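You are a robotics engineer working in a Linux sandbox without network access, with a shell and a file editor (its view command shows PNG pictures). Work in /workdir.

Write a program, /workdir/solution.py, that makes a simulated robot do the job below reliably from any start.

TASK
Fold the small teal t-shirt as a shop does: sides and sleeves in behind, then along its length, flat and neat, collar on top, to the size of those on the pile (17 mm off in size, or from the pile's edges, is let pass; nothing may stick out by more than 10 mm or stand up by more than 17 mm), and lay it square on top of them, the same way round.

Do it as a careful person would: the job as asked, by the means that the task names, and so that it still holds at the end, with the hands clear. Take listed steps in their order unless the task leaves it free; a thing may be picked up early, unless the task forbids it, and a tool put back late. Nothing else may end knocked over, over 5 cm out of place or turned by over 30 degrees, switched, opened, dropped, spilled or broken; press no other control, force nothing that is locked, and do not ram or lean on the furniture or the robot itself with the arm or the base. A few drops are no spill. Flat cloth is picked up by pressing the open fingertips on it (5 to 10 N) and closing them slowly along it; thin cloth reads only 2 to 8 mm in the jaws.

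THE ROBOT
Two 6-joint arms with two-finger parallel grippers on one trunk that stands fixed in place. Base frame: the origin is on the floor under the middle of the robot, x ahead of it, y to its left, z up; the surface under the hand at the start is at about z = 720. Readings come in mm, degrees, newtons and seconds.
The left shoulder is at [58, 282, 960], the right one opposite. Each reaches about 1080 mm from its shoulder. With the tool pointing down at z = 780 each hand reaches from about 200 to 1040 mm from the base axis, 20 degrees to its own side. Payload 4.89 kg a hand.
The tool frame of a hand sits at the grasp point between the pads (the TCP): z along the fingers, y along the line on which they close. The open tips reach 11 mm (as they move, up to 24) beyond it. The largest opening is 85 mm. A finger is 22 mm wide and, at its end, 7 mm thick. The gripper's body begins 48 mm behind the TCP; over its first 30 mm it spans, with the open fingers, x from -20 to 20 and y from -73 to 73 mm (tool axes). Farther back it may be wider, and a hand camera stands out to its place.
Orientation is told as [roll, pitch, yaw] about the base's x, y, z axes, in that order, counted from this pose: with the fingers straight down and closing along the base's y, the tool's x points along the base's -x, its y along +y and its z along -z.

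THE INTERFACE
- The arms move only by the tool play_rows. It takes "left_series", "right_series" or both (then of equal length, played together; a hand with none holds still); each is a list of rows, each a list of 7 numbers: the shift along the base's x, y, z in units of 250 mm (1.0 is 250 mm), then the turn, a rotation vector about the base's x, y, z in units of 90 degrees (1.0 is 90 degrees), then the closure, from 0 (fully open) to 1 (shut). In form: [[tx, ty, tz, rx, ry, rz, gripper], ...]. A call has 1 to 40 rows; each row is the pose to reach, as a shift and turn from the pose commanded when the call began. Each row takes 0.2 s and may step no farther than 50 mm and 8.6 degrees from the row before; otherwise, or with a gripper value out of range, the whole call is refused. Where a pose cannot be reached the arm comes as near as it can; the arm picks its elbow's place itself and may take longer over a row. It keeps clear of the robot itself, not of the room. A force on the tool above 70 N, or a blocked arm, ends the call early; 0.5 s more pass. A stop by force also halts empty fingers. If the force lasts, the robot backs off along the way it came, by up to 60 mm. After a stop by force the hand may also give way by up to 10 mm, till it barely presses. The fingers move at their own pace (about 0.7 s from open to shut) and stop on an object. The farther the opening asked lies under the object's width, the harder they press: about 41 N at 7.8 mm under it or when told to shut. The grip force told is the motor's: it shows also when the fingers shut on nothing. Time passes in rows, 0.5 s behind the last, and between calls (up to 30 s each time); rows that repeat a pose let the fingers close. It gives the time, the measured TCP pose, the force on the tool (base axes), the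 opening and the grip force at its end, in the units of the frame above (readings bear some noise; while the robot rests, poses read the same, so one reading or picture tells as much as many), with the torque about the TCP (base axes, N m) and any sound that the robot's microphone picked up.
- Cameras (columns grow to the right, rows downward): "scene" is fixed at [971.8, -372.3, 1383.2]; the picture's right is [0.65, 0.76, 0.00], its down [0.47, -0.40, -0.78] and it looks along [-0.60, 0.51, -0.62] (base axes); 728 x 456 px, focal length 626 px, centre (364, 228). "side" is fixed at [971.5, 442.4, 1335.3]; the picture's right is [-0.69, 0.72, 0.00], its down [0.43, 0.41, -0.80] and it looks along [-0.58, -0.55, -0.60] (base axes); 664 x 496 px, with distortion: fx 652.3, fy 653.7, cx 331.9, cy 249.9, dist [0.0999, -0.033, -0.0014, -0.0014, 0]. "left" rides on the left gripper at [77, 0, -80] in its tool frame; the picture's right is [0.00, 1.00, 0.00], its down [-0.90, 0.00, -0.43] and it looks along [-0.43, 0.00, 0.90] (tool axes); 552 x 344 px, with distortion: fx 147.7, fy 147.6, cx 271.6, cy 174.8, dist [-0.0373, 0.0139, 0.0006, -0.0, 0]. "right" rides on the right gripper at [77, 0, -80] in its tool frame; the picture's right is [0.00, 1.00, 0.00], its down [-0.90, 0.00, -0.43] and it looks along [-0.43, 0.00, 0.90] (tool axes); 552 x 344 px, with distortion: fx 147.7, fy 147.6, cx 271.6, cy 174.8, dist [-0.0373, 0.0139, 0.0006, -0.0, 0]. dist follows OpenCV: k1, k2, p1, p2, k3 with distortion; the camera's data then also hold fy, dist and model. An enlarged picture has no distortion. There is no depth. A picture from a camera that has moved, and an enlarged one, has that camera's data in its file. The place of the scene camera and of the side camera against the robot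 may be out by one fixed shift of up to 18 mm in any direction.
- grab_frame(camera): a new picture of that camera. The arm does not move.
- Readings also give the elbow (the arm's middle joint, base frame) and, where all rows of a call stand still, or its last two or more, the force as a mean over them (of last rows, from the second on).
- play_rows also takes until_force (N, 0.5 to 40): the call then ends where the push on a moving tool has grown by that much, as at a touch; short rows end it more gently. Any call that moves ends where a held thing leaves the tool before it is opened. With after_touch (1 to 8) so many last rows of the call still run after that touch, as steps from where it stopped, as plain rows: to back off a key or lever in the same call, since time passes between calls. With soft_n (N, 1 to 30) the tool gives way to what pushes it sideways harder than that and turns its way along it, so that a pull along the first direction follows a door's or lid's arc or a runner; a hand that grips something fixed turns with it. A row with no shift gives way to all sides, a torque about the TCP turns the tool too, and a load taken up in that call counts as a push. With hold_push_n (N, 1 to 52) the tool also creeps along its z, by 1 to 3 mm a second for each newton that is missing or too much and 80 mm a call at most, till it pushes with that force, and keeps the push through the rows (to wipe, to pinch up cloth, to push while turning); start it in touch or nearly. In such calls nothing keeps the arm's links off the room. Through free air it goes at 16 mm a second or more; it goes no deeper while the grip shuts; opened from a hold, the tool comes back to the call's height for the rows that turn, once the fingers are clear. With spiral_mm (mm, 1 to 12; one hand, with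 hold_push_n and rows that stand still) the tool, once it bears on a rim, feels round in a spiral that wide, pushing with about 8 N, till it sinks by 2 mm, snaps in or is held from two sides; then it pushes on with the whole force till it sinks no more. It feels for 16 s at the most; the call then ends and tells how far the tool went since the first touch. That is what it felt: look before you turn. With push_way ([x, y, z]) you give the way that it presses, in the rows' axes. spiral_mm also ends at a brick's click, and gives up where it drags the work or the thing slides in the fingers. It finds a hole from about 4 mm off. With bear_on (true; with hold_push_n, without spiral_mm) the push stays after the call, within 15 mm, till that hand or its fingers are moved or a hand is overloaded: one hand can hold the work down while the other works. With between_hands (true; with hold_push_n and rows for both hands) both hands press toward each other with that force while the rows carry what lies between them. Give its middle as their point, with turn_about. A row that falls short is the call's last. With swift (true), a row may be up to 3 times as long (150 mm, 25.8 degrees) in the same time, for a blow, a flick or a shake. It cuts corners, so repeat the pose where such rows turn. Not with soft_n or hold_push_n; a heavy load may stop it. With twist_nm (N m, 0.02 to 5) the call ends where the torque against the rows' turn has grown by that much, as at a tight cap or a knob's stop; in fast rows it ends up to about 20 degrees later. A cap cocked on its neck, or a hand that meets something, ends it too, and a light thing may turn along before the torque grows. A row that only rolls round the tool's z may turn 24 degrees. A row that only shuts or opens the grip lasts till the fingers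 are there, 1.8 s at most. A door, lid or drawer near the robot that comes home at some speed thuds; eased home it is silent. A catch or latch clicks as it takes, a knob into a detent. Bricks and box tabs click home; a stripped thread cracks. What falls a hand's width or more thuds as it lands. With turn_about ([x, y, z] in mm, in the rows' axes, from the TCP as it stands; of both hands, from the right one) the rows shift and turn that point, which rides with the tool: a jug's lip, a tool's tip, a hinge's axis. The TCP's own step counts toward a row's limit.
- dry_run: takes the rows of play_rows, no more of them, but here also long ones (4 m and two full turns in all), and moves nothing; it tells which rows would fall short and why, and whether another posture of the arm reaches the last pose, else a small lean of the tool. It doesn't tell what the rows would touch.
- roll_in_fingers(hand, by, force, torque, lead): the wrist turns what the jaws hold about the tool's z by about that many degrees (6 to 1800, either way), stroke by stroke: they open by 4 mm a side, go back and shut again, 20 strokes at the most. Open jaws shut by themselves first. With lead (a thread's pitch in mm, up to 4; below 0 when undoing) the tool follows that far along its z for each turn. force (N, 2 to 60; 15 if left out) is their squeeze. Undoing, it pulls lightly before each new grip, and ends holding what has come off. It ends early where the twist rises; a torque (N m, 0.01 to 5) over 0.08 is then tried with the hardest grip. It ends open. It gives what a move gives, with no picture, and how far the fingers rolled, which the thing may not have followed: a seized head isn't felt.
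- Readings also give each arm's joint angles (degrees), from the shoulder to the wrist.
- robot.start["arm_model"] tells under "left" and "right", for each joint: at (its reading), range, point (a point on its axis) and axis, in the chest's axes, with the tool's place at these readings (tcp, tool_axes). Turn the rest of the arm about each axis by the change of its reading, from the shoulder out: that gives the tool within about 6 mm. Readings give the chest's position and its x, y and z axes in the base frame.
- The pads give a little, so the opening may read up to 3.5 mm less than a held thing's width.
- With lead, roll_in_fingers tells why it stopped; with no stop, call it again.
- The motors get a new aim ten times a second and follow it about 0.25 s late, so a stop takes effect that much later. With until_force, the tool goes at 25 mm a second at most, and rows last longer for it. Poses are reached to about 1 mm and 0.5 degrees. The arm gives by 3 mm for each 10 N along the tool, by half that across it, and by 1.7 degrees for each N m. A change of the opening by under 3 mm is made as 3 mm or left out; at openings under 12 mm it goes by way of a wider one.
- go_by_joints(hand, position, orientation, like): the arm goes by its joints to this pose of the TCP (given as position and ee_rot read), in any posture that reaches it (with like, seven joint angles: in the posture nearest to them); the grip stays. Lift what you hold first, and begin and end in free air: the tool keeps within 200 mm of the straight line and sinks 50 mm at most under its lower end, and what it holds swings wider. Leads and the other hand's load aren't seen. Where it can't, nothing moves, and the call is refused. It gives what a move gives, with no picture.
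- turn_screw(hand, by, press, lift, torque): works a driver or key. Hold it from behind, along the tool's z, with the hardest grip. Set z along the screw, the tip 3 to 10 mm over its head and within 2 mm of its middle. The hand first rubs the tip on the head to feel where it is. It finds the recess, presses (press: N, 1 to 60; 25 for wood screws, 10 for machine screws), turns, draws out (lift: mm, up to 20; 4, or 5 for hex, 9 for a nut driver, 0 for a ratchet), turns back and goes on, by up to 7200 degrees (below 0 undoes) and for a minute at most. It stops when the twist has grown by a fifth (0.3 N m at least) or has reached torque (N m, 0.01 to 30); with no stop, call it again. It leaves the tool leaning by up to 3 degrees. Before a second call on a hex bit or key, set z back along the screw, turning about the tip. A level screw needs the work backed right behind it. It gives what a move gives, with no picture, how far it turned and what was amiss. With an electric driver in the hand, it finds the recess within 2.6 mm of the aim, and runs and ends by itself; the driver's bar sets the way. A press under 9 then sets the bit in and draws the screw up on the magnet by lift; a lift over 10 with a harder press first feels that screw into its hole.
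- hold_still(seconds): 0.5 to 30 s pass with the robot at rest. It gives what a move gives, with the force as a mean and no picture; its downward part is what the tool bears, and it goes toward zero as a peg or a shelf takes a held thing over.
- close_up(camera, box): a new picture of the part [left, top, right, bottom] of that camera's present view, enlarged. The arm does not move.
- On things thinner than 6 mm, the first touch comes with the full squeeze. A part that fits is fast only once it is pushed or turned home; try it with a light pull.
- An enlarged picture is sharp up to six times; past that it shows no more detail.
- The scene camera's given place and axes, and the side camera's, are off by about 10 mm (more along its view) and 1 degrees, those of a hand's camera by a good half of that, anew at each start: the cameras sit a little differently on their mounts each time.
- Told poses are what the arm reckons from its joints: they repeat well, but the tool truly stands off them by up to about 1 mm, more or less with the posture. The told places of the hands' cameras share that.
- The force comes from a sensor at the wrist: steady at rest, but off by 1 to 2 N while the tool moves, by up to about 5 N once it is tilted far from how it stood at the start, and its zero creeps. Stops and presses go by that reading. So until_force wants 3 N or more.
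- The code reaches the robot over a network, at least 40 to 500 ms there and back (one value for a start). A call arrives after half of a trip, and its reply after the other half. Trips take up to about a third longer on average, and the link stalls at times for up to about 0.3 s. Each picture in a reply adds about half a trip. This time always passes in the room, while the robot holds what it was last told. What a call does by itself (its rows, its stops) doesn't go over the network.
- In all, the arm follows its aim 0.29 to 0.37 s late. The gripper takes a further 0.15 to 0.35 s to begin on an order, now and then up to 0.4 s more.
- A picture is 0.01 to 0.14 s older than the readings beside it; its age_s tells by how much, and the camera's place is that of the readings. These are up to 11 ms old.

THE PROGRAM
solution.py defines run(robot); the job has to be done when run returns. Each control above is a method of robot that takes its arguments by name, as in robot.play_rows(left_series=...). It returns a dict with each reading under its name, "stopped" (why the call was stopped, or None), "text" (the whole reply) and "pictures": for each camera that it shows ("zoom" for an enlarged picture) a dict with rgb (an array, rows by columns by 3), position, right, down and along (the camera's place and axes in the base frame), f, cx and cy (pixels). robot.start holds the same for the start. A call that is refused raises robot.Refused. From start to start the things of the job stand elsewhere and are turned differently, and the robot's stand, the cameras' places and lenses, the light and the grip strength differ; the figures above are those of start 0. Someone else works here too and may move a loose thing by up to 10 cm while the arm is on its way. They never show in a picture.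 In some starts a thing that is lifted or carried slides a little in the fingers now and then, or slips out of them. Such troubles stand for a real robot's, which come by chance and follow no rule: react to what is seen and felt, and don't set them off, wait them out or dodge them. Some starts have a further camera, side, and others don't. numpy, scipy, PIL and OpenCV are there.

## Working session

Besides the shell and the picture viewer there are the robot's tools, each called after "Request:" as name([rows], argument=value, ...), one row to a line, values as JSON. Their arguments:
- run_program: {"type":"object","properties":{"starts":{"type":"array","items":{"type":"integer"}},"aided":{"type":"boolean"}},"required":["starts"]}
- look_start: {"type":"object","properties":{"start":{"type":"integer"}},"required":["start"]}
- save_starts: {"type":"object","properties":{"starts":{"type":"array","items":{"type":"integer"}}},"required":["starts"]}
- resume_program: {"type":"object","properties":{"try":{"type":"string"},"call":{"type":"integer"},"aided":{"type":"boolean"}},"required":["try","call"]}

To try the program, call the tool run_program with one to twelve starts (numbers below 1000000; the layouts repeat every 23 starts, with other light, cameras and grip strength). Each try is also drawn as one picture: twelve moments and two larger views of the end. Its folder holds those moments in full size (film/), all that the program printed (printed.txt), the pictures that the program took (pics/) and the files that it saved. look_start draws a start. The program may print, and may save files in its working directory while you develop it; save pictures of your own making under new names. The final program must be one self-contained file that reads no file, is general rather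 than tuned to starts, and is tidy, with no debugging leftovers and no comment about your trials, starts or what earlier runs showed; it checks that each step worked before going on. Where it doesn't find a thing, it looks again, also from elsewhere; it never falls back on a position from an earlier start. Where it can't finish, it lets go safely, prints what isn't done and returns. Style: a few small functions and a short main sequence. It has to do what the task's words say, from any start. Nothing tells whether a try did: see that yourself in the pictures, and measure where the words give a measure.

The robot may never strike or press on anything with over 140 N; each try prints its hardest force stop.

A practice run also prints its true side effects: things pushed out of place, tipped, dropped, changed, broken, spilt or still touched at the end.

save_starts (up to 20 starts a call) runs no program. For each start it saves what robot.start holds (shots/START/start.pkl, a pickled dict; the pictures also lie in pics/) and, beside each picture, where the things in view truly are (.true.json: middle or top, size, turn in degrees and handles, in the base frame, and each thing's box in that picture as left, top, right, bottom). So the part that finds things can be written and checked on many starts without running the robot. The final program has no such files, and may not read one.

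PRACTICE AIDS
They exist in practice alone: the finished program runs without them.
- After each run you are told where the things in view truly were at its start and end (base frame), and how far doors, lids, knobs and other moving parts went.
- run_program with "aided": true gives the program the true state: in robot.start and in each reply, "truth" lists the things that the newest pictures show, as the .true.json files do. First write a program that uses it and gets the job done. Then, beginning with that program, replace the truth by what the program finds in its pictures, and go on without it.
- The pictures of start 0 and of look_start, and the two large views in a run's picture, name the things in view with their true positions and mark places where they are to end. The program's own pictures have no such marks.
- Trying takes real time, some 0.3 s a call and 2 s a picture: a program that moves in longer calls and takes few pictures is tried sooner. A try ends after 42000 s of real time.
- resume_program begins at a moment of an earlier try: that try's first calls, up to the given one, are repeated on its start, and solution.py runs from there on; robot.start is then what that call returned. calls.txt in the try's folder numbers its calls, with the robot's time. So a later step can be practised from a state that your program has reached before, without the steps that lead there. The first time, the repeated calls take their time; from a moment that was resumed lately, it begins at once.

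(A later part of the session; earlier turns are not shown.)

```bash
cd /workdir/dev; cat p_act.py
```

```text
# ---------------------------------------------------------------- looking

def parked(hand):
    return pose((250, 385 * SIDE[hand]), 300, gap=OPEN)


def approach(arms, spots):
    """Brings hands to these poses from above, once the other hand, unless it holds cloth, has gone aside."""
    ways = {hand: [arms.raised(hand, 90)] + [parked(hand)] * 3 for hand in HANDS if arms.at[hand][6] > 0}
    arms.move({**ways, **{hand: [arms.raised(hand, 90)] * 2 + [spot] * 2 for hand, spot in spots.items()}})


def view_from(arms, hand, spot):
    approach(arms, {hand: spot})
    arms.last_view = arms.picture(hand)
    return arms.last_view


def look(arms, centre, hand=None, z=6, height=385):
    """The shirt's points, seen from above a place, and from places round it till all of the shirt has shown."""
    pictures = []
    for shift in [(0, 0), (-90, 0), (120, 0), (0, -150), (0, 150)]:
        spot = pose(np.add(centre, shift), height, gap=OPEN)
        pictures.append(view_from(arms, hand or max(HANDS, key=lambda h: arms.spare_reach(h, spot)[0]), spot))
        points, complete = shirt_in(arms, pictures, z)
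        if complete:
            break
    if points is None:
        raise Failed('the teal shirt is nowhere to be seen')
    return points


def look_at_pile(arms, centre, height):
    """The pile's box, seen from above a place, or else from places round it."""
    for shift in [(0, 40), (-90, 90), (90, 90), (0, 160)]:
        found = pile_points(arms, view_from(arms, 'right', pose(np.add(centre, shift), 380, gap=OPEN)), height - RIM)
        if found:
            return pile_box(*found)
    raise Failed('the pile was not found')


def pile_height(arms, pictures):
    """How high the pile is, from where the rays to the middle of its top shirt meet."""
    found = [(arms.camera(picture)[0], pile_points(arms, picture, 50)) for picture in pictures]
    rays = np.array([(camera, [*pile_box(*top).centre, 50]) for camera, top in found if top])
    if len(rays) < 2:
        raise Failed("the pile's height could not be measured")
    cameras, middles = rays.swapaxes(0, 1)
    slopes = (middles - cameras) / (middles - cameras)[:, 2:]
    slopes -= slopes.mean(0)
    return 50 + RIM - (slopes * middles).sum() / ((slopes ** 2).sum() + 1e-4)


def first_look(arms):
    """Sets the table frame roughly, with the heap straight ahead; returns the heap's place."""
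    pictures = [dict(arms.robot.start['pictures'][hand], hand=hand) for hand in HANDS]
    for yaw, lean in [(0, -20), (0, 20), (60, 0), (-60, 0), (0, 0)]:
        patches = [shirt_points(arms, p, 25, centre=(600, 0), half=(500, 800)) for p in pictures]
        if any(patch is not None for patch in patches):
            heap = np.vstack([patch for patch in patches if patch is not None]).mean(0)
            edge = find_edge(arms, pictures, heap)
            if edge:
                arms.shift_frame(*edge)
                return np.array([np.linalg.norm(heap - edge[0]), 0])
        arms.move({hand: [pose(arms.at[hand], 385, yaw, (lean, 0), OPEN)] * 2 for hand in HANDS})
        pictures += [arms.picture(hand) for hand in HANDS]
    raise Failed("the shirt and the table's edge were not found")


def look_around(arms, heap):
    """Pictures the table from several sides, calibrates the cameras on that and refines the table frame."""
    pictures = []
    views = [(-60, 215, 385, 0, 0), (0, 190, 330, -75, 0), (0, 230, 260, 0, 14), (0, 250, 340, 65, 0)]
    for x, y, z, yaw, lean in views:
        arms.move({hand: [pose(heap + (x, y * side), z, yaw * side, (lean, 0), OPEN)] * 2
                   for hand, side in SIDE.items()})
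        pictures += [arms.picture(hand) for hand in HANDS]
    calibrate(arms, pictures)
    edge = find_edge(arms, pictures, heap)
    if edge:
        arms.shift_frame(*edge)
    return pictures


def survey(arms):
    """Sets the table frame on the free lane; returns the heap's place, the pile's box and its height."""
    heap = first_look(arms)
    pictures = look_around(arms, heap)
    sightings = [found[0].mean(0) for found in (pile_points(arms, picture, 50) for picture in pictures) if found]
    pile = look_at_pile(arms, np.median(sightings, 0) if sightings else parked('right')[:2], 60)
    half = (abs(pile.axis[0]) * pile.width + abs(pile.axis[1]) * pile.length) / 2
    arms.wall[1] = table_end(arms, pictures[1::2], pile.centre[1] - half - 25) - WALL_GAP
    pictures += [arms.last_view, view_from(arms, 'right', pose(pile.centre + (0, 170), 350, gap=OPEN))]
    height = pile_height(arms, pictures)
    pile = look_at_pile(arms, pile.centre, height)
    leftmost = left_bound(arms, pictures[::2], 200) - SPAN / 2 - 25
    between_arms = (arms.base['left'][1] + arms.base['right'][1]) / 2
    lane = min(max(between_arms, pile.centre[1] + half + SPAN / 2 + 45), leftmost)
    arms.wall[1] -= lane
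    arms.shift_frame((0, lane), 0)
    return heap - (0, lane), pile._replace(centre=pile.centre - (0, lane)), height


# ---------------------------------------------------------------- handling cloth

def over_edge(arms, hand, grip, bite):
    """The pose with the open fingertips pressed down, one on the table and one inside the cloth's edge."""
    z = np.interp(bite.gap, [30, 47], [-0.4, -1.4])
    middle = grip.edge - grip.outward * (bite.depth - bite.gap / 2)
    slants = np.arange(-45, 45.1, 0.5)
    for swing in sorted(range(-75, 76, 15), key=lambda angle: abs(angle - 1)):
        outward = toward(heading(grip.outward) + swing)
        yaw, along, tilt = jaw_yaw(outward, grip.yaw), perp(outward), outward * (grip.lean @ outward - bite.tilt)
        options = np.array([pose(middle, z, yaw, along * slant + tilt, bite.gap) for slant in slants])
        best = np.argmin(arms.shortfall(hand, options, 16) + np.abs(slants - grip.lean @ along) / 9)
        if arms.spare_reach(hand, options[best])[0] > 10:
            return options[best] + pose(along * np.clip(slants[best] / 2, -6, 6), 0)    # slanted, it stands on corners
    raise OutOfReach(f'the {hand} hand does not reach the cloth')


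def seen_closely(arms, hand, grip):
    """The grip, set on the cloth's edge or corner as the hovering hand sees it."""
    points = shirt_points(arms, arms.picture(hand), centre=grip.edge, half=(70, 70), res=1.0)
    if points is not None:
        ahead, aside = (points - grip.edge) @ grip.outward, np.abs((points - grip.edge) @ perp(grip.outward))
        best = np.argmax(ahead - 0.9 * aside - 99 * (aside > 15))
        if -14 < ahead[best] < 30 and aside[best] <= 15:
            return grip._replace(edge=points[best])
    return grip


def touch_down(arms, spots):
    """Lowers the fingertips till they bear on the cloth; returns each hand's push, or None where it was stopped."""
    unloaded = {hand: arms.push(hand) for hand in spots}
    if not arms.move({hand: [spot + pose((0, 0), 18), spot, spot] for hand, spot in spots.items()}, [48, 11, 48]):
        return None
    for _ in range(3):
        light = [hand for hand in spots if arms.push(hand) - unloaded[hand] < 3]
        if light:
            arms.move({hand: [arms.shifted(hand, up=-1.5)] for hand in light})
    return {hand: arms.push(hand) - unloaded[hand] for hand in spots}


def pinch(arms, grips, bite, refine=True):
    """Presses the open fingertips across the cloth's edge, shuts them and lifts a little; retries a miss."""
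    if any(np.linalg.norm(a.edge - b.edge) < 80 for a, b in combinations(grips.values(), 2)):
        raise Mishap('the places to pinch lie too close together')
    for deeper in (0, 5, 10):
        approach(arms, {hand: over_edge(arms, hand, grip, bite) + pose((0, 0), 110) for hand, grip in grips.items()})
        aims = {hand: seen_closely(arms, hand, grip) if refine else grip for hand, grip in grips.items()}
        wider = bite._replace(depth=bite.depth + deeper, gap=bite.gap + deeper)
        pushes = touch_down(arms, {hand: over_edge(arms, hand, grip, wider) for hand, grip in aims.items()})
        if pushes:
            ease = {hand: (-grip.outward * bite.shove, np.clip((pushes[hand] - bite.force) / 3, -2.5, 3))
                    for hand, grip in grips.items()}
            arms.move({hand: [arms.shifted(hand, xy, up), arms.shifted(hand, xy, up, 0), arms.shifted(hand, xy, 17, 0)]
                       for hand, (xy, up) in ease.items()})
            grips = {hand: grip for hand, grip in grips.items() if not arms.holds(hand)}
        if not grips:
            return
    raise Mishap('the cloth could not be pinched')


def let_go(arms, onward, gap=28, up=70):
    """Opens the hands and draws them off the cloth, each along its own way."""
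    arms.move({hand: [arms.shifted(hand, way * far, high, gap) for far, high in [(0, 0), (26, 6), (34, up)]]
               for hand, way in onward.items()})


def carry(arms, ways, step=48):
    """Moves hands that hold cloth, and checks that they got there and still hold it."""
    arrived = arms.move(ways, step)
    if not all(arms.holds(hand) for hand in ways):
        raise Slipped('the shirt slipped from the fingers')
    if not arrived:
        raise Failed('an arm was stopped while carrying the shirt')


def hang_and_lay(arms, span, goal, yaws):
    """Lifts the shirt clear, pulls it taut and drags it in over the table's edge; returns how far in it got."""
    def abreast(*stations):
        return {hand: [pose((x, goal[1] + side * span / 2), z, yaws[hand], (lean, 0)) for x, z, lean in stations]
                for hand, side in SIDE.items()}

    carry(arms, {hand: [arms.raised(hand, 110), *way] for hand, way in abreast((0, 450, 0)).items()})
    arms.move({hand: [arms.shifted(hand, LEFT * side * 60)] for hand, side in SIDE.items()}, step=3, until_force=3)
    span = arms.at['left'][1] - arms.at['right'][1] - 5
    last = goal[0]
    while last > 0 and not all(arms.reaches(hand, way[0]) for hand, way in abreast((last, 8, -15)).items()):
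        last -= 10
    for out, low in [(-80, 110), (-70, 190), (-50, 260), (-10, 320), (50, 340)]:
        dip = [(out - 10, 380, 0), (out, low, 0), (out + 10 + low, 40, -15)]
        if arms.can_move(abreast(*dip)):
            break
    carry(arms, abreast(*dip, (last, 8, -15)))
    arms.move({hand: [arms.shifted(hand, LEFT * side * -7)] for hand, side in SIDE.items()})    # taut cloth snaps back
    return last


def lay_hem(arms, goal, yaw):
    """Lays out the shirt that hangs by its hem. Where one arm is too short for that, the other pulls it on."""
    laid = hang_and_lay(arms, 260, goal, dict.fromkeys(HANDS, yaw))
    let_go(arms, dict.fromkeys(HANDS, AHEAD), 32, 150)
    if laid < goal[0] - 30:
        hand = max(HANDS, key=lambda hand: arms.spare_reach(hand, pose(goal, 8))[0])
        pinch(arms, {hand: Grip(np.array([laid + 10, goal[1]]), AHEAD, FACING[hand])}, HEM)
        carry(arms, {hand: [pose(goal, 8, FACING[hand], (-15, 0))]}, 20)
        let_go(arms, {hand: AHEAD}, 32, 100)


def turn_over(arms, targets, height, bow=(0, 0)):
    """Carries the held edges over in an arc, which may bow aside."""
    reach = max(np.linalg.norm(target[:2] - arms.at[hand][:2]) for hand, target in targets.items())
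    share = np.linspace(0, 1, int(reach / 35) + 3)[1:, None]
    along = share / 2 + (1 - np.cos(np.pi * share)) / 4
    arc = pose(bow, height - 16) * np.abs(np.sin(np.pi * share)) ** 0.6
    carry(arms, {hand: list(arms.at[hand] * (1 - along) + target * along + arc) for hand, target in targets.items()})


# ---------------------------------------------------------------- spreading

def take_heap(arms, points):
    """Pinches the two tips of the shirt that lie farthest apart, and returns the distance between the hands."""
    hull = cv2.convexHull(points.astype(np.float32))[:, 0]
    tips = max(combinations(hull, 2), key=lambda pair: np.linalg.norm(pair[0] - pair[1]))
    tips = sorted(tips, key=lambda tip: -tip[1])
    across = -perp(unit(tips[0] - tips[1]))
    grips = {}
    for hand, tip, inset in zip(HANDS, tips, (20, 28)):
        middle = tip + inset * unit(points[np.linalg.norm(points - tip, axis=1) < 55].mean(0) - tip)
        grips[hand] = Grip(middle, across, heading(across) + FACING[hand], perp(across) * -8 * SIDE[hand])
    pinch(arms, grips, HEAP, refine=False)
    return np.linalg.norm(arms.at['left'][:2] - arms.at['right'][:2])


def hem_corners(points, outward):
    """The corners of the edge that faces this way, by the side they lie on; None where that is no open hem."""
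    corners = {hand: extreme(points, outward + LEFT * SIDE[hand] * 0.8) for hand in HANDS}
    return corners if 250 < np.linalg.norm(corners['left'] - corners['right']) < 360 else None


def open_up(arms, points, lane):
    """Shakes the heap out by its tips, then if need be by its sleeves, so that it lies open with the hem near."""
    hang_and_lay(arms, take_heap(arms, points), (400, lane), FACING)
    held = arms.at['left'][:2]
    let_go(arms, {'left': AHEAD}, 44)
    points = look(arms, (held[0] - 200, held[1]), 'left')
    corners = hem_corners(points, -AHEAD)
    if corners and corners['left'][0] > 10 and abs(corners['left'][0] - corners['right'][0]) < 55:
        let_go(arms, {'right': AHEAD}, 32, 150)
        return
    distance = np.linalg.norm(points - held, axis=1)
    sleeve = extreme(points[(distance > 130) & (distance < 205)], unit((-0.3, 1)))
    pinch(arms, {'left': Grip(sleeve + AHEAD * 12, LEFT, 0)}, LOOSE_SLEEVE)
    hang_and_lay(arms, 370, (350, lane), FACING)
    let_go(arms, dict.fromkeys(HANDS, AHEAD), 32, 150)


def strain(arms, end, lane):
    """How much reach an arm lacks to pinch, with upright fingers, the hem of a strip that was laid to this place."""
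    return max(20 - arms.spare_reach(hand, pose((end + 10, lane + 85 * side), 0))[0] for hand, side in SIDE.items())


def hem_place(arms, pile):
    """Where the hem is to lie: far in but in easy reach, with the shirt clear of the pile; or else just far in."""
    def drawback(place):
        end, lane = place
        gap = min(clearance(pile, (x, lane - (SPAN / 2 if x < end - 250 else 165))) for x in range(0, end, 20))
        return (3 * max(0, 50 - gap) + np.interp(strain(arms, end, lane), [30, 110, 125], [0, 50, 200])
                + np.interp(end, [390, 430, 480], [65, 20, 0]) - 0.1 * lane)

    places = [place for place in product(range(390, 481, 10), range(-100, 1, 10)) if strain(arms, *place) < 125]
    return min(places, key=drawback, default=(430, 0))


def open_hem(points, outward):
    corners = hem_corners(points, outward)
    if not corners:
        raise Mishap('the hem does not lie open')
    return corners


def lay_by_hem(arms, points, way, goal):
    """Takes the hem, which faces this way, by its corners and lays the shirt out again, collar near."""
    corners = open_hem(points, way)
    along = unit(corners['left'] - corners['right'])
    outward = -perp(along) * way[0]
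    yaw = FACING['left']        # both cameras away from the pile
    pinch(arms, {hand: Grip(corners[hand] - along * SIDE[hand] * 16, outward, yaw) for hand in HANDS}, HEM)
< truncated lines 292-424 >
... outward * lean)
        carry(arms, {hand: [target]})


def fold_side(arms, side, points, pile):
    """Turns one side in, first its edge, then its sleeve, each again if it still sticks out; returns the points."""
    def sticks_out(stations):
        return max(side.bound(points, station) for station in stations) > side.crease + 35

    for turn, stations in [(fold_edge, [side.hip]), (partial(fold_sleeve, pile=pile), [60, 100, 140, 180])]:
        for _ in range(3):
            if sticks_out(stations):
                with suppress(Slipped):
                    turn(arms, side, points)
                let_go(arms, dict.fromkeys(arms.shut(), -side.outward))
                points = look(arms, side.body.centre, side.hand, z=8)
        if sticks_out(stations):
            raise Mishap(f'the {side.hand} side does not stay folded')
    return points


def fold_sides(arms, flat, pile):
    """Folds both sides in, to the pile's width; returns the strip's points."""
    left = Side(flat, 'left', (pile.width - SPREAD) / 2)
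    points = fold_side(arms, left, flat, pile)
    excess = np.mean([left.bound(points, station) for station in (70, 110, 150)]) - left.crease
    return fold_side(arms, Side(flat, 'right', left.crease - np.clip(excess / 2, -4, 5)), points, pile)


def swing_round(arms, strip, goal):
    """Presses on both ends of the strip and slides it round to another place."""
    far = max(HANDS, key=lambda hand: arms.spare_reach(hand, pose(strip.centre - strip.axis * 170, 0))[0])
    ways = {hand: [] for hand in HANDS}
    for share in np.linspace(0, 1, 5):
        middle, axis = (1 - share) * np.array(strip[:2]) + share * np.array(goal[:2])
        for hand, along, z in [(far, -170, 3), (OTHER[far], 140, 6)]:
            ways[hand].append(pose(middle + unit(axis) * along, z, heading(-axis), gap=47))
    approach(arms, {hand: way[0] + pose((0, 0), 80) for hand, way in ways.items()})
    if touch_down(arms, {hand: way[0] for hand, way in ways.items()}):
        arms.move({hand: [arms.at[hand] + spot - way[0] for spot in way[1:]] for hand, way in ways.items()}, step=12)
    arms.move({hand: [arms.raised(hand, 60), arms.shifted(hand, unit((arms.base[hand] - at[:3])[:2]) * 150, 120)]
               for hand, at in arms.at.items()})


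def strip_in_reach(arms, points):
    """The strip's points and box, once it lies square to the robot, so that both hands reach its hem."""
    strip = whole(fit_box(points, -AHEAD, (0.5, 0.87)))
    backward = perp(unit(arms.base['left'] - arms.base['right']))
    if abs(backward[1]) < 0.4:
        return points, strip
    goal = strip._replace(centre=np.array([205, -64 * backward[1]]), axis=backward)
    swing_round(arms, strip, goal)
    points = look(arms, goal.centre, z=8)
    return points, fit_box(points, backward, (0.5, 0.87))


def fold_length(arms, points, strip, pile):
    """Turns the hem over onto the collar end; returns the packet's box, its axis toward the crease."""
    sideways = {hand: -perp(strip.axis) * SIDE[hand] for hand in HANDS}
    square = {hand: heading(-strip.axis) + FACING[hand] for hand in HANDS}
    crease = strip.centre + strip.axis * (strip.length / 2 - pile.length - 2)
    middle = np.median(profile(points, strip.centre, strip.axis, np.arange(30, 131, 20) - strip.length / 2).mean(1))
    across = (points - strip.centre) @ perp(strip.axis) - middle
    hem = {hand: extreme(points[np.abs(across + SIDE[hand] * 45) < 5], -strip.axis) for hand in HANDS}
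    pinch(arms, {hand: Grip(hem[hand], -strip.axis, square[hand], way * -9) for hand, way in sideways.items()}, STRIP)
    held = {hand: at[:2] - 0.18 * at[4:6] for hand, at in arms.at.items()}      # slanted fingers hold by a corner
    apart = (held['left'] - held['right']) @ sideways['left'] - 3
    swings = {hand: at[3] - square[hand] for hand, at in arms.at.items()}
    flaps = {hand: (crease - held[hand]) @ strip.axis - 0.15 * abs(swing) - 1 for hand, swing in swings.items()}
    yaws = {hand: arms.at[hand][3] - 1.4 * swing for hand, swing in swings.items()}     # a fold mirrors the bite
    turn_over(arms, {hand: pose(crease + strip.axis * flaps[hand] + way * apart / 2, 26, yaws[hand],
                                strip.axis * -35 - way * 9) for hand, way in sideways.items()}, 140)
    let_go(arms, dict.fromkeys(HANDS, strip.axis))
    along = (look(arms, strip.centre + strip.axis * strip.length / 4, z=14, height=300) - strip.centre) @ strip.axis
    ends = np.percentile(along, 1) - 3, max(np.percentile(along, 99.9) + 2, strip.length / 2 - 2)
    if abs(ends[1] - ends[0] - pile.length) > 60:
        raise Mishap('the length fold did not hold')
    return Box(strip.centre + strip.axis * np.mean(ends), -strip.axis, ends[1] - ends[0], strip.width)


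def fold(arms, heap, pile):
    """Spreads and folds the shirt, beginning anew after a mishap; returns the packet's box."""
    for tries_left in (2, 1, 0):
        try:
            points = fold_sides(arms, spread(arms, heap, pile), pile)
            return fold_length(arms, *strip_in_reach(arms, points), pile)
        except Mishap as problem:
            if not tries_left:
                raise
            print('Beginning anew:', problem)
            withdraw(arms)
            heap = look(arms, (220, 0)).mean(0)


# ---------------------------------------------------------------- stacking

def crease_pose(arms, hand, box, along, z, pitch, hold):
    """A pose on the crease. Reach and room are gained by pitching about it, as any other turn would skew the layers."""
    skew = hold.skew * toward(np.interp(z, [90, 125], [0, 90]))
    place = box.centre + box.axis * (along - skew[0]) + perp(box.axis) * hold.across
    pitch = min(pitch, hold.pitch)
    pitches = np.arange(pitch - 15, np.interp(z, [0, 220], [46, 77]), 1.5)
    turns = (Rotation.from_euler('ZYX', [(heading(box.axis), -option, hold.slant) for option in pitches], degrees=True)
             * Rotation.from_euler('z', FACING[hand], degrees=True))
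    options = np.array([pose(place, z + skew[1], *attitude(turn)) for turn in turns])
    return options[np.argmin(arms.shortfall(hand, options) + np.abs(pitches - pitch) / 9)]


def laying_way(arms, hand, pile, height, length, hold, lack=0):
    """The poses that hang the shirt's ends over the pile's far edge and draw its crease to the near one."""
    far = pile.length / 2 + 25 - 1.3 * lack
    near = 39 - hold.pitch / 3 - length / 2         # from steeper fingers the crease flops back farther
    return np.array([crease_pose(arms, hand, pile, along, height + up, pitch, hold) for along, up, pitch in [
        (far - 60, 260, 20), (far, 255, 20), (far, 185 + min(50, 2 * lack), 20),
        (near + 140, 165, 25), (near + 75, 90, 35), (near + 28, 26, 45), (near, 20, 45)]])


def crease_grip(packet, hand, hold):
    return Grip(packet.centre + packet.axis * packet.length / 2 + perp(packet.axis) * hold.across, packet.axis,
                heading(packet.axis) + FACING[hand], perp(packet.axis) * hold.slant)


def choose_holds(arms, packet, pile, height):
    """How the hands hold the crease, slanted as little as lets them lay it; also how much reach or room each lacks."""
    def feasible(hand, hold):
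        slant = over_edge(arms, hand, crease_grip(packet, hand, hold), CREASE)[4:6] @ perp(packet.axis)
        hold = hold._replace(slant=slant)
        return hold, arms.shortfall(hand, laying_way(arms, hand, pile, height, pile.length, hold)).max()

    def best(hand, slants, pitches):
        options = [feasible(hand, Hold(slant, pitch, 66 * SIDE[hand])) for slant, pitch in product(slants, pitches)]
        return min(options, key=lambda option: option[1] - 0.7 * option[0].pitch)

    right, cramped = best('right', range(5, -20, -3), (45, 24, 3))
    left, lack = best('left', np.arange(np.clip(right.slant - 10, -30, -5), -31, -3), [right.pitch])
    return {'left': left, 'right': right}, {'left': lack, 'right': cramped}


def handy_place(arms, packet, pile, height):
    """Where the pile had best stand while the shirt is laid on it: where it is, unless an arm lacks reach or room."""
    outline = [packet.centre + packet.axis * along * packet.length + perp(packet.axis) * across * packet.width
               for along, across in product(np.linspace(-0.5, 0.5, 9), repeat=2)]
    costs = []
    for nearer, aside in product(range(0, 121, 40), range(0, 121, 30)):
        moved = pile._replace(centre=pile.centre - pile.axis * nearer + perp(pile.axis) * aside)
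        cost = (nearer + aside) / 12 + 14 * (bool(nearer) + bool(aside))
        clear = min(clearance(moved, point) for point in outline) > 30 and moved.centre[0] > 160
        if not costs or clear and cost + 10 < min(costs)[0]:
            holds, lack = choose_holds(arms, packet, moved, height)
            awkward = holds['right'].slant - holds['left'].slant + (45 - holds['right'].pitch) / 4
            costs.append((cost + awkward + 2 * lack['left'] + lack['right'], *moved.centre))
    return np.array(min(costs)[1:])


def slide_pile(arms, pile, height, place):
    """Slides the whole pile, with the fingertips pressed on its middle; returns its box."""
    spot = pose(pile.centre, height, heading(pile.axis), gap=OPEN)
    approach(arms, {'right': spot + pose((0, 0), 60)})
    arms.move({'right': [spot + pose((0, 0), 25)]})
    arms.move({'right': [spot + pose((0, 0), -25)]}, step=3, until_force=3)
    arms.move({'right': [arms.at['right']] * 4 + [arms.shifted('right', place - pile.centre)]}, step=8, hold_push_n=8)
    arms.resync('right')
    arms.move({'right': [arms.shifted('right', up=60)]})
    return look_at_pile(arms, place, height)


def push_pile(arms, pile, place):
    """Pushes the pile by its lowest shirt, with open fingers: from its near side, then from its left."""
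    centre = pile.centre
    for way, size in [(pile.axis, pile.length), (-perp(pile.axis), pile.width)]:
        far = (place - centre) @ way
        if far > 10:
            push = np.array([pose(centre + way * (along - size / 2), z, heading(way), way * 35, OPEN)
                             for along, z in [(-35, 110), (-35, -5), (far + 3, -5), (far - 35, -5), (far - 45, 110)]])
            hand = min(HANDS[::-1], key=lambda hand: arms.shortfall(hand, push).max())
            approach(arms, {hand: push[0]})
            if not arms.move({hand: list(push[1:])}, [30, 12, 30, 48]):
                raise Failed('the pile could not be pushed back to its place')
            centre = centre + way * far


@contextmanager
def within_reach(arms, packet, pile, height):
    """Has the pile stand where both hands can lay the shirt on it, and puts it back afterwards."""
    place = handy_place(arms, packet, pile, height)
    moved = pile if np.allclose(place, pile.centre) else slide_pile(arms, pile, height, place)
    try:
        yield moved
    finally:
        withdraw(arms)
        push_pile(arms, moved, pile.centre)


def lift_packet(arms, packet, height, holds):
    """Pinches the crease and lifts the folded shirt till it hangs clear of the pile; returns the holds as taken."""
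    pinch(arms, {hand: crease_grip(packet, hand, hold) for hand, hold in holds.items()}, CREASE, refine=False)
    middle, sideways = np.mean([arms.at[hand][:2] for hand in HANDS], 0), perp(packet.axis)
    holds = {hand: Hold(at[4:6] @ sideways, holds[hand].pitch, (at[:2] - packet.centre) @ sideways,
                        (at[:2] - middle) @ packet.axis) for hand, at in arms.at.items()}
    carry(arms, {hand: [crease_pose(arms, hand, packet, along, height + up, 0, hold)
                        for along, up in [(80, 70), (30, 190), (30, 260)]] for hand, hold in holds.items()}, 35)
    return holds


def stack(arms, packet, pile, height):
    """Lays the folded shirt on the pile from the far edge, so that the collar comes on top."""
    holds, lack = choose_holds(arms, packet, pile, height)
    holds = lift_packet(arms, packet, height, holds)
    sway = 1.5 + min(5, lack['right'] / 8) - 0.18 * holds['right'].slant    # slanted fingers push the cloth aside
    aim = pile._replace(centre=pile.centre + perp(pile.axis) * sway)
    carry(arms, {hand: list(laying_way(arms, hand, aim, height, packet.length, hold, lack['left']))
                 for hand, hold in holds.items()}, [35, 35, 20] + [22] * 4)
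    let_go(arms, dict.fromkeys(HANDS, -pile.axis), 26, 8)
    arms.move({'left': [arms.shifted('left', LEFT * 50, 70)], 'right': [arms.shifted('right', up=70)]})


def pat(arms, pile, height):
    """Presses the shirt flat, spot by spot: along its middle first, then along its sides."""
    yaw = heading(pile.axis) + FACING['right']
    for across, z in [(-25, 7), (25, 7), (-75, 5), (75, 5)]:
        spots = [pose(pile.centre + pile.axis * along + perp(pile.axis) * across, height, yaw, gap=45)
                 for along in (-74, -46, 32, 60)]
        approach(arms, {'right': spots[0] + pose((0, 0), 55)})
        arms.move({'right': [spot + pose((0, 0), up) for spot in spots for up in (48, z, z, 48)]}, [48, 22, 48, 48] * 4)


def check_result(arms, pile, height):
    points = look(arms, pile.centre + (0, 30), 'right', z=height + 12, height=380) - pile.centre
    for way, size in [(pile.axis, pile.length), (perp(pile.axis), pile.width)]:
        ends = np.percentile(points @ way, (0.1, 99.9))
        if max(abs(ends[1] - ends[0] - size), *np.abs(np.abs(ends) - size / 2)) > TOLERANCE:
            raise Failed("the shirt lies on the pile, but is off the pile's size or edges")
    if not shows_print(arms, arms.last_view):
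        raise Failed('the shirt lies on the pile, but not with its front on top')


def check_place(arms, pile, height):
    points = look(arms, pile.centre + (0, 30), 'right', z=height + 12, height=380)
    if np.linalg.norm(points.mean(0) - pile.centre) > 35:
        raise Failed('the shirt lies on the pile, but the pile is not in its place')


def withdraw(arms):
    """Sets down what the hands still hold and takes them clear."""
    holding = arms.shut()
    if holding:
        to_lane = (200, 0) - np.mean([arms.at[hand][:2] for hand in holding], 0)
        if min(arms.at[hand][2] for hand in holding) > 120:
            arms.move({hand: [arms.shifted(hand, to_lane), arms.shifted(hand, to_lane, 90 - arms.at[hand][2])]
                       for hand in holding})
        arms.move({hand: [arms.shifted(hand, gap=40)] * 2 for hand in holding})
    arms.move({hand: [arms.raised(hand, 150), parked(hand)] for hand in HANDS})


def run(robot):
    arms = Arms(robot)
    try:
        heap, pile, height = survey(arms)
        packet = fold(arms, heap, pile)
        pile = look_at_pile(arms, pile.centre, height)
        with within_reach(arms, packet, pile, height) as handy:
            stack(arms, packet, handy, height)
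            pat(arms, handy, height)
            check_result(arms, handy, height)
        check_place(arms, pile, height)
    except (Failed, robot.Refused) as problem:
        print('Not done:', problem)
    withdraw(arms)
```

```bash
cd /workdir/dev; cat p_base.py
```

```text
"""Folds the teal t-shirt as a shop does and lays it on the pile.

The shirt is shaken out and laid face down. Its sides and sleeves are turned in, then its hem onto
the collar end. Lifted by that crease and laid from the pile's far edge, it comes to lie collar up.

All places are in a table frame: x runs from the table's front edge inward, y to the left
along that edge from the middle of the free lane, z up from the table top (mm, degrees).
A hand pose is [x, y, z of the shut fingertips, yaw, lean toward x, lean toward y, jaw gap].
"""
from collections import namedtuple
from contextlib import contextmanager, suppress
from functools import partial
from itertools import combinations, product

import cv2
import numpy as np
from scipy.interpolate import interp1d
from scipy.optimize import least_squares
from scipy.spatial.transform import Rotation

HANDS = ('left', 'right')
SIDE = {'left': 1, 'right': -1}
OTHER = {'left': 'right', 'right': 'left'}
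TABLE_Z = 720.0
FINGER = 24.0                       # shut fingertips beyond the TCP
OPEN = 85.0
SPAN = 490.0                        # the shirt from sleeve to sleeve
LENGTH = 439.0                      # and from hem to collar
AREA = 111500.0                     # up to the shoulders it covers at least so much when it lies without pleats
WALL_GAP = 75.0                     # between the table's right end and the wall
RIM = 13.0                          # a folded shirt's outline lies so far under its top
SPREAD = 25.0                       # the sides' folds open out by so much as the shirt is laid on the pile
TOLERANCE = 17.0
AHEAD, LEFT = np.array([1.0, 0.0]), np.array([0.0, 1.0])
FACING = {'left': -90, 'right': 90}     # yaws at which the jaws close along x, with the cameras outside

Box = namedtuple('Box', 'centre axis length width')
# A point of the cloth's edge, the way out of the cloth there, a yaw to stay near, and the fingers' lean.
Grip = namedtuple('Grip', 'edge outward yaw lean', defaults=[np.zeros(2)])
# How far inside the edge the inner finger lands, the jaw gap, the tilt that lowers the outer finger, the push,
# and the shove inward that makes up for the way the closing finger drags the cloth.
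Bite = namedtuple('Bite', 'depth gap tilt force shove', defaults=[0])
# On the crease: the fingers' sideways lean, their forward lean at the end of the lay,
# their distance from the shirt's middle, and that from the line between the hands.
Hold = namedtuple('Hold', 'slant pitch across skew', defaults=[0])
HEAP = Bite(22.5, 45, 0, 7)
LOOSE_SLEEVE = Bite(28, 40, 0, 7)
HEM = Bite(20, 32, 5, 7)
SIDE_EDGE = Bite(19, 32, 2, 7, 14)
SLEEVE = Bite(21, 32, 3, 7, 10)
STRIP = Bite(23, 35, 7, 9, 13)
CREASE = Bite(33, 41, 9, 10)


class Failed(Exception):
    """A step did not work and cannot be made good."""


class Mishap(Failed):
    """A step went wrong in a way that a fresh start may mend."""


class OutOfReach(Mishap):
    """A hand cannot get to the place that it is to pinch."""


class Slipped(Mishap):
    """The cloth left the fingers while it was carried."""


# ---------------------------------------------------------------- geometry

def unit(v):
    return np.asarray(v, float) / max(np.linalg.norm(v), 1e-9)


def perp(v):
    return np.array([-v[1], v[0]])


def heading(v):
    return np.degrees(np.arctan2(v[1], v[0]))


def toward(angle):
    return np.array([np.cos(np.radians(angle)), np.sin(np.radians(angle))])


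def clearance(box, point):
    offset = np.abs(np.array([box.axis, perp(box.axis)]) @ (point - box.centre))
    return np.linalg.norm(np.maximum(0, offset - (box.length / 2, box.width / 2)))


def extreme(points, way):
    if not len(points):
        raise Mishap('the cloth does not lie where it should')
    return points[np.argmax(points @ way)]


def pose(xy, z, yaw=0.0, lean=(0, 0), gap=0.0):
    return np.array([xy[0], xy[1], z, yaw, lean[0], lean[1], gap], float)


def jaw_yaw(axis, near):
    """The yaw nearest to `near` at which the jaws close along `axis`."""
    return (heading(axis) - near) % 180 - 90 + near


def attitude(turn):
    """The yaw and lean of a turn."""
    axes = turn.as_matrix()
    lean = -unit(axes[:2, 2]) * np.degrees(np.arccos(min(1, axes[2, 2])))
    return (Rotation.from_rotvec([-lean[1], lean[0], 0], degrees=True) * turn).as_rotvec(degrees=True)[2], lean


def tool_pose(poses):
    """TCP positions and turns of hand poses."""
    turn = (Rotation.from_rotvec(poses[:, [5, 4, 4]] * [1, -1, 0], degrees=True)
            * Rotation.from_rotvec(poses[:, [3, 3, 3]] * [0, 0, 1], degrees=True))
    axes = turn.as_matrix()
    tcp = poses[:, :3] + FINGER * axes[:, :, 2]
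    tcp[:, 2] += 9 * np.abs(axes[:, 2, 0])
    return tcp, turn


# ---------------------------------------------------------------- arms

class Arms:
    """Moves both hands and takes their pictures, in the table frame."""

    def __init__(self, robot):
        self.robot, self.reading = robot, robot.start
        self.mount = {hand: np.zeros(6) for hand in HANDS}
        self.at = {hand: pose((0, 0), 0, gap=OPEN) for hand in HANDS}
        self.origin, self.turn = np.array([0, 0, TABLE_Z]), Rotation.identity()
        self.wall = np.array([-50, -2000])      # the corner at which the wall on the right begins
        self.last_view = None
        self.shift_frame((0, 0), 0)

    def shift_frame(self, origin, angle):
        self.origin = self.origin + self.turn.apply([*origin, 0])
        self.turn = self.turn * Rotation.from_euler('z', angle, degrees=True)
        self.base = {hand: self.local([60, 420 * SIDE[hand], 960]) for hand in HANDS}
        for hand in HANDS:
            self.resync(hand)

    def local(self, point):
        return self.turn.inv().apply(np.asarray(point) - self.origin)

    def resync(self, hand):
        """Takes the hand's pose from the last reading."""
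        turn = self.turn.inv() * Rotation.from_euler('xyz', self.reading[hand + '_ee_rot'], degrees=True)
        axes = turn.as_matrix()
        tip = self.local(self.reading[hand + '_position']) - FINGER * axes[:, 2]
        self.at[hand] = pose(tip, tip[2] - 9 * abs(axes[2, 0]), *attitude(turn), self.at[hand][6])

    def joints(self, hand, poses):
        """The places of the elbow and the three wrist joints at these poses, and the arm's stretch."""
        tcp, turn = tool_pose(np.atleast_2d(poses))
        back = turn.as_matrix()[:, :, 2]
        third = tcp + 242 * back - self.base[hand]
        plane = (np.arctan2(third[:, 1], third[:, 0])
                 + SIDE[hand] * np.arcsin(np.minimum(1, 134 / np.hypot(third[:, 0], third[:, 1]))))
        ahead, across = np.c_[np.cos(plane), np.sin(plane), 0 * plane], np.c_[-np.sin(plane), np.cos(plane), 0 * plane]
        link = np.cross(across, back)
        second = third - 100 * link / np.linalg.norm(link, axis=1, keepdims=True)
        first = second + 134 * SIDE[hand] * across
        stretch = np.linalg.norm(first, axis=1)
        rise = (np.arctan2(first[:, 2], (first * ahead).sum(1))
                + np.arccos(np.clip((stretch ** 2 + 425 ** 2 - 392 ** 2) / (850 * stretch), -1, 1)))
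        elbow = 425 * (np.cos(rise)[:, None] * ahead + np.outer(np.sin(rise), [0, 0, 1]))
        return np.array([elbow, first, second, third]) + self.base[hand], stretch

    def spare_reach(self, hand, poses):
        return 817 - self.joints(hand, poses)[1]

    def room(self, hand, poses):
        """How far the arm is from the shoulders, the chest and the wall."""
        joints, stretch = self.joints(hand, poses)
        wrist = (joints[1:] - self.local([0, 0, 0])) @ self.turn.as_matrix().T
        arm = np.vstack([np.linspace(joints[0], joints[1], 9), joints[2:]])
        return np.min([stretch - 170, np.linalg.norm((joints[3] - self.base[hand])[:, :2], axis=1) - 170,
                       np.linalg.norm((joints[1:] - self.base[OTHER[hand]])[..., :2], axis=2).min(0) - 300,
                       np.maximum(wrist[..., 0] - 210, np.abs(wrist[..., 1]) - 360).min(0),
                       np.maximum(arm[..., 1] - self.wall[1], self.wall[0] - arm[..., 0]).min(0) - 74], 0)

    def roomy(self, paths):
        """The paths, with the tools' lean changed, for all alike, as little as gives the arms room."""
        changes = np.zeros((33 * 33, 7))
        changes[:, 4:6] = np.mgrid[-48:49:3, -48:49:3].reshape(2, -1).T
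        best = [changes[0] * 0]
        for index in range(25, 201, 25):
            if all(self.room(hand, path[index])[0] > 0 for hand, path in paths.items()):
                best.append(best[0])
                continue
            cost = (changes ** 2 + (changes - best[-1]) ** 2 / 2).sum(1)
            for hand, path in paths.items():
                options = path[index] + changes
                too_flat = np.linalg.norm(options[:, 4:6], axis=1) > 46
                cost += 20 * np.minimum(0, self.room(hand, options)) ** 2 + 1e4 * too_flat
            best.append(changes[np.argmin(cost)])
        change = interp1d(range(0, 201, 25), best, axis=0)(range(201))
        return {hand: self.leaned(hand, path + change) for hand, path in paths.items()}

    def shortfall(self, hand, poses, margin=11):
        """How much reach or room the arm lacks at these poses."""
        return np.max([margin - self.spare_reach(hand, poses), 1 - self.room(hand, poses), np.zeros(len(poses))], 0)

    def leaned(self, hand, poses):
        """The poses, leaning away from the arm as far as reach demands."""
        poses = np.array(poses, float, ndmin=2)
        out = poses[:, :2] - self.base[hand][:2]
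        out /= np.linalg.norm(out, axis=1, keepdims=True) + 1e-9
        steepest = np.interp(poses[:, 2], [0, 220], [45, 72])
        for _ in range(180):
            short = (self.spare_reach(hand, poses) < 10) & ((poses[:, 4:6] * out).sum(1) < steepest)
            if not short.any():
                break
            poses[short, 4:6] += 0.5 * out[short]
        return poses

    def reaches(self, hand, target):
        target = self.leaned(hand, target)
        return np.linalg.norm(target[0, 4:6]) <= 36 and self.spare_reach(hand, target)[0] > 5

    def plan(self, ways, step):
        """Rows through each hand's waypoints, within the limits of a step."""
        rows = {hand: [self.at[hand]] for hand in ways}
        for leg, limit in enumerate(np.broadcast_to(step, len(next(iter(ways.values()))))):
            if all(np.allclose(way[leg][:6], [self.at[hand], *way][leg][:6]) for hand, way in ways.items()):
                for hand, way in ways.items():      # only a row that stands quite still waits for the fingers
                    rows[hand].append(np.r_[rows[hand][-1][:6], way[leg][6]])
                continue
            fine = self.roomy({hand: np.linspace(rows[hand][-1], way[leg], 201) for hand, way in ways.items()})
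            cost = np.full(200, 1e-9)
            for poses in fine.values():
                tcp, turn = tool_pose(poses)
                cost = np.max([cost, np.linalg.norm(np.diff(tcp, axis=0), axis=1) / limit,
                               np.degrees((turn[1:] * turn[:-1].inv()).magnitude()) / 7.6], axis=0)
            total = np.r_[0, np.cumsum(cost)]
            marks = np.linspace(0, total[-1], int(np.ceil(total[-1])) + 1)[1:]
            for hand, poses in fine.items():
                rows[hand] += list(np.stack([np.interp(marks, total, column) for column in poses.T], 1))
        return {hand: np.array(poses[1:]) for hand, poses in rows.items()}

    def series(self, rows):
        arguments = {}
        for hand, poses in rows.items():
            tcp, turn = tool_pose(np.vstack([self.at[hand], poses]))
            shifts = self.turn.apply(tcp[1:] - tcp[0]) / 250
            turns = self.turn.apply((turn[1:] * turn[0].inv()).as_rotvec(degrees=True)) / 90
            arguments[hand + '_series'] = np.c_[shifts, turns, np.clip(1 - poses[:, 6] / OPEN, 0, 1)].tolist()
        return arguments

    def can_move(self, ways):
        rows = {hand: poses[:40] for hand, poses in self.plan(ways, 48).items()}
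        return 'short' not in self.robot.dry_run(**self.series(rows))['text']

    def move(self, ways, step=48, **options):
        """Moves through the waypoints; False where the move was stopped or fell short."""
        rows = self.plan(ways, step)
        for first in range(0, len(next(iter(rows.values()))), 40):
            part = {hand: poses[first:first + 40] for hand, poses in rows.items()}
            self.reading = self.robot.play_rows(**self.series(part), **options)
            self.at.update({hand: poses[-1] for hand, poses in part.items()})
            if self.reading['stopped'] or 'short' in self.reading['text']:
                for hand in part:
                    self.resync(hand)
                return False
        return True

    def shifted(self, hand, xy=(0, 0), up=0, gap=None):
        target = self.at[hand] + pose(xy, up)
        target[6] = target[6] if gap is None else gap
        return target

    def raised(self, hand, z):
        return self.shifted(hand, up=max(0, z - self.at[hand][2]))

    def shut(self):
        return [hand for hand in HANDS if self.at[hand][6] == 0]

    def holds(self, hand):
        return 0.4 < self.reading[hand + '_grip_width'] < 20

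    def push(self, hand):
        return self.reading[hand + '_force'][2]

    def picture(self, hand):
        """An enlarged picture of the part of a hand camera's view that the fingers leave free."""
        lens = self.robot.start['pictures'][hand]
        box = np.array([-1.03, -1.1, 1.03, 0.19]) * lens['f'] + [lens['cx'], lens['cy']] * 2
        reply = self.robot.close_up(camera=hand, box=[int(max(0, side)) for side in box])
        return dict(reply['pictures']['zoom'], hand=hand)

    def wide_picture(self, hand):
        return dict(self.robot.grab_frame(camera=hand)['pictures'][hand], hand=hand)

    def camera(self, picture, mount=None):
        """Place and axes (as columns) of a picture's camera, corrected for how it sits on its mount."""
        mount = self.mount[picture['hand']] if mount is None else mount
        axes = self.turn.inv().as_matrix() @ np.c_[picture['right'], picture['down'], picture['along']]
        return (self.local(picture['position']) + axes @ mount[:3],
                axes @ Rotation.from_rotvec(mount[3:], degrees=True).as_matrix())


# ---------------------------------------------------------------- seeing

def top_view(arms, picture, z, centre=(250, 0), half=(480, 640), res=2.0):
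    """The picture laid onto the plane at height z: colours (black where unseen) and each pixel's place."""
    grid = np.dstack(np.meshgrid(*[np.arange(c - h, c + h, res) for c, h in zip(centre, half)], indexing='ij'))
    place, axes = arms.camera(picture)
    ray = (np.dstack([grid, np.full(grid.shape[:2], z)]) - place) @ axes
    flat = np.clip(ray[..., :2] / np.maximum(ray[..., 2:], 1), -2.3, 2.3)
    k1, k2 = picture.get('dist', (0, 0))[:2]
    r2 = (flat ** 2).sum(2, keepdims=True)
    pixel = flat * (1 + k1 * r2 + k2 * r2 ** 2) * picture['f'] + [picture['cx'] - 0.5, picture['cy'] - 0.5]
    rgb = cv2.remap(np.maximum(picture['rgb'], 1), pixel.astype(np.float32), None, cv2.INTER_LINEAR)
    return rgb.astype(np.float32), grid


def seen(rgb, margin=3):
    return cv2.erode((rgb.min(2) >= 1).astype(np.uint8), np.ones((2 * margin + 1,) * 2)) > 0


def channels(rgb):
    return cv2.GaussianBlur(rgb, (0, 0), 0.8).transpose(2, 0, 1)


def is_teal(rgb):
    """Where the picture is teal, allowing for its colour cast and its compressed highlights."""
    red, green, blue = channels(rgb)
    grey = (red > 0.8 * green) & (red < 1.12 * green) & (green > 60) & (green < 210)
    cast = np.median(red[grey] / green[grey]) if grey.sum() > 200 else 0.95
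    true_red, true_green = (np.minimum(light, 200) - 55 * np.log(1 - np.clip(light - 200, 0, 53) / 56)
                            for light in (red, green))
    return ((true_red < 0.81 * cast * true_green - 2) & (red < 0.93 * cast * green)
            & (blue > 0.75 * green) & (blue < 1.38 * green))


def blobs(mask):
    """The filled patches of a mask, largest first."""
    mask = cv2.morphologyEx(mask.astype(np.uint8), cv2.MORPH_OPEN, np.ones((3, 3)))
    contours = cv2.findContours(mask, cv2.RETR_EXTERNAL, cv2.CHAIN_APPROX_SIMPLE)[0]
    return [cv2.drawContours(np.zeros_like(mask), [contour], 0, 1, -1) > 0
            for contour in sorted(contours, key=cv2.contourArea, reverse=True)[:6]]


def shirt_in(arms, pictures, z, **window):
    """The places, 2 mm apart, that the shirt covers (None where it is not in view), and whether all of it shows."""
    teal = covered = np.False_
    for picture in pictures:
        rgb, grid = top_view(arms, picture, z, **window)
        teal, covered = teal | is_teal(rgb) & ~covered, covered | seen(rgb)
    patches = blobs(teal)
    if not patches or patches[0].sum() < 400:
        return None, False
    return grid[patches[0]], covered[patches[0]].all()


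def shirt_points(arms, picture, z=6, **window):
    return shirt_in(arms, [picture], z, **window)[0]


def shows_print(arms, picture):
    """Whether the shirt's yellow print faces up."""
    rgb, grid = top_view(arms, picture, 6)
    red, green, blue = channels(rgb)
    shirt = cv2.morphologyEx(blobs(is_teal(rgb))[0].astype(np.uint8), cv2.MORPH_CLOSE, np.ones((41, 41))) > 0
    return ((red > 1.4 * blue) & (green > 1.3 * blue) & shirt & (grid[..., 0] > 10)).sum() > 300


def profile(points, centre, axis, stations):
    """The right and left bound of the points at these stations along an axis."""
    along, across = (points - centre) @ axis, (points - centre) @ perp(axis)
    slices = [across[np.abs(along - station) <= max(3, np.abs(along - station).min())] for station in stations]
    return np.array([(part.min() - 1, part.max() + 1) for part in slices])


def fit_box(points, axis, band=(0.15, 0.75)):
    """The box whose sides follow those of the points within a band of their length."""
    centre = points.mean(0)
    for _ in range(3):
        along = (points - centre) @ axis
        ends = np.partition(along, (6, -7))[[6, -7]]
        stations = ends[0] + np.linspace(*band, 21) * (ends[1] - ends[0])
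        bounds = profile(points, centre, axis, stations)
        middle = bounds.mean(1)
        slope = np.median([(middle[j] - middle[i]) / (stations[j] - stations[i])
                           for i, j in combinations(range(21), 2)])
        offset = np.median(middle - slope * (stations - ends.mean()))
        centre, axis = centre + axis * ends.mean() + perp(axis) * offset, unit(axis + slope * perp(axis))
    return Box(centre, axis, ends[1] - ends[0] + 3, np.median(np.diff(bounds)))


def features(arms, picture):
    """Rays (in the camera's axes), descriptors and directions of a picture's distinct spots."""
    rgb, grid = top_view(arms, picture, 15, (130, 0), (520, 640), 1.6)
    grey = np.clip(np.log(rgb.mean(2) + 12) * 90 - 240, 0, 255).astype(np.uint8)
    finder = cv2.SIFT_create(1000, contrastThreshold=0.01)
    spots, descriptors = finder.detectAndCompute(grey, seen(rgb, 7).astype(np.uint8))
    places = grid[0, 0] + (np.array([spot.pt[::-1] for spot in spots]).reshape(-1, 2) - 0.25) * 1.6
    place, axes = arms.camera(picture)
    rays = (np.c_[places, np.full(len(places), 15)] - place) @ axes
    return rays / np.linalg.norm(rays, axis=1, keepdims=True), descriptors, np.radians([spot.angle for spot in spots])


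def ray_misses(camera_a, camera_b, rays_a, rays_b):
    """By how many pixels pairs of rays fail to meet."""
    a, b, baseline = rays_a @ camera_a[1].T, rays_b @ camera_b[1].T, camera_b[0] - camera_a[0]
    return 250 * np.cross(a, b) @ baseline / np.sqrt((np.cross(baseline, a) ** 2 + np.cross(baseline, b) ** 2).sum(1))


def calibrate(arms, pictures):
    """Finds how the hand cameras sit on their mounts, so that rays to the same spot meet."""
    found = [(index, features(arms, picture)) for index, picture in enumerate(pictures)]
    pairs = []
    for (i, a), (j, b) in combinations([entry for entry in found if len(entry[1][0]) > 10], 2):
        match = np.array([(best.queryIdx, best.trainIdx) for best, second in cv2.BFMatcher().knnMatch(a[1], b[1], k=2)
                          if best.distance < 0.8 * second.distance], int).reshape(-1, 2).T
        rays = a[0][match[0]], b[0][match[1]]
        good = ((np.abs(ray_misses(arms.camera(pictures[i]), arms.camera(pictures[j]), *rays)) < 9)
                & (np.cos(a[2][match[0]] - b[2][match[1]]) > 0.95))
        pairs.append((i, j, rays[0][good], rays[1][good]))

    def residuals(mounts, scale):
        cameras = [arms.camera(p, mounts.reshape(2, 6)[HANDS.index(p['hand'])]) for p in pictures]
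        miss = np.concatenate([[]] + [ray_misses(cameras[i], cameras[j], a, b) for i, j, a, b in pairs])
        return np.r_[scale * np.sign(miss) * np.sqrt(np.log1p((miss / scale) ** 2)),
                     mounts / np.tile([13, 13, 25, 1.3, 1.3, 1.3], 2)]

    mounts = np.zeros(12)
    for scale in (2, 0.4):
        mounts = least_squares(residuals, mounts, args=(scale,)).x
    arms.mount = dict(zip(HANDS, mounts.reshape(2, 6)))


def find_edge(arms, pictures, heap):
    """The table's front edge, as the floor's straight border: its point before the heap and its normal's angle."""
    border = []
    for picture in pictures:
        rgb, grid = top_view(arms, picture, 0, heap, (600, 600), 3)
        red, green, blue = channels(rgb)
        floor = ((red > 1.15 * green) & (red > 1.45 * blue)).astype(np.uint8)
        floor = cv2.morphologyEx(floor, cv2.MORPH_OPEN, np.ones((3, 3))) > 0
        border.append(grid[floor & ~np.roll(floor, -1, 0) & seen(rgb)] + [1.5, 0] - heap)
    border = np.vstack(border)
    bins = np.arange(-500, -100, 2)
    votes = {angle: np.convolve(np.histogram(border @ toward(angle), bins)[0], [1, 2, 2, 2, 1], 'same')
             for angle in np.arange(-70, 70, 0.5)}
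    angle = max(votes, key=lambda key: votes[key].max())
    if votes[angle].max() < 120:
        return None
    return heap + toward(angle) * (bins[votes[angle].argmax()] + 1), angle


def pile_points(arms, picture, z):
    """The places and colours of the pile's top shirt: the nearest coloured patch of its size on the right."""
    rgb, grid = top_view(arms, picture, z)
    colour = cv2.GaussianBlur(rgb, (0, 0), 0.8)
    tint = colour / (colour.sum(2, keepdims=True) + 3)
    vivid = (np.ptp(colour, axis=2) > 0.45 * colour.max(2) + 3) & ~is_teal(rgb) & (grid[..., 0] > 15)
    patches = [patch for patch in blobs(vivid) if 6000 < patch.sum() < 22000 and grid[patch][:, 1].mean() < 0]
    if not patches:
        return None
    patch = max(patches, key=lambda patch: grid[patch][:, 1].mean())
    top = blobs(patch & (np.linalg.norm(tint - np.median(tint[patch], 0), axis=2) < 0.085))[0]
    if not seen(rgb)[top].all():
        return None
    return grid[top], top, rgb


def pile_box(points, top, rgb):
    """The pile's box, its axis toward the end that shows the collar's seams."""
    corners = cv2.boxPoints(cv2.minAreaRect(points.astype(np.float32)))
    axis = unit(max(corners[1] - corners[0], corners[2] - corners[1], key=np.linalg.norm))
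    shade = np.log(cv2.GaussianBlur(rgb.sum(2), (0, 0), 1) + 9)
    seams = np.abs(shade - cv2.GaussianBlur(shade, (0, 0), 3))[top]
    inner = (cv2.erode(top.astype(np.uint8), np.ones((13, 13))) > 0)[top]
    along, across = (points - points.mean(0)) @ axis, (points - points.mean(0)) @ perp(axis)
    score = [seams[inner & (way * along > 30) & (np.abs(across) < 55)].mean() for way in (1, -1)]
    box = fit_box(points, axis if score[0] > score[1] else -axis)
    return box._replace(length=box.length + 5, width=box.width + 8)     # the rounded rim lies in shade


def left_bound(arms, pictures, beyond):
    """Where, left of `beyond`, other things begin on the table; they show as sharp edges in several pictures."""
    cluttered = 0
    for picture in pictures:
        rgb, grid = top_view(arms, picture, 10, (250, 0), (225, 600))
        shade = np.log(cv2.GaussianBlur(rgb.sum(2), (0, 0), 1) + 30)
        sharp = (np.hypot(*np.gradient(shade)) > 0.09) & seen(rgb, 5)
        cluttered = cluttered + cv2.dilate(sharp.astype(np.uint8), np.ones((5, 5)))
    taken = grid[0, :, 1][(cluttered >= 2).sum(0) > 20]
    return taken[taken > beyond].min(initial=600) + 6


def table_end(arms, pictures, beyond):
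    """Where, right of `beyond`, the table ends: the strongest straight step in shade that the pictures share."""
    steps = 0
    for picture in pictures:
        rgb, grid = top_view(arms, picture, 0, (250, beyond - 200), (230, 200))
        step = np.diff(np.log(cv2.GaussianBlur(rgb, (0, 0), 1.5) + 20), axis=1) * seen(rgb, 7)[:, 1:, None]
        steps = steps + np.abs(np.clip(step, -0.03, 0.03).mean(0)).sum(1)
    return grid[0, np.argmax(steps), 1]
```

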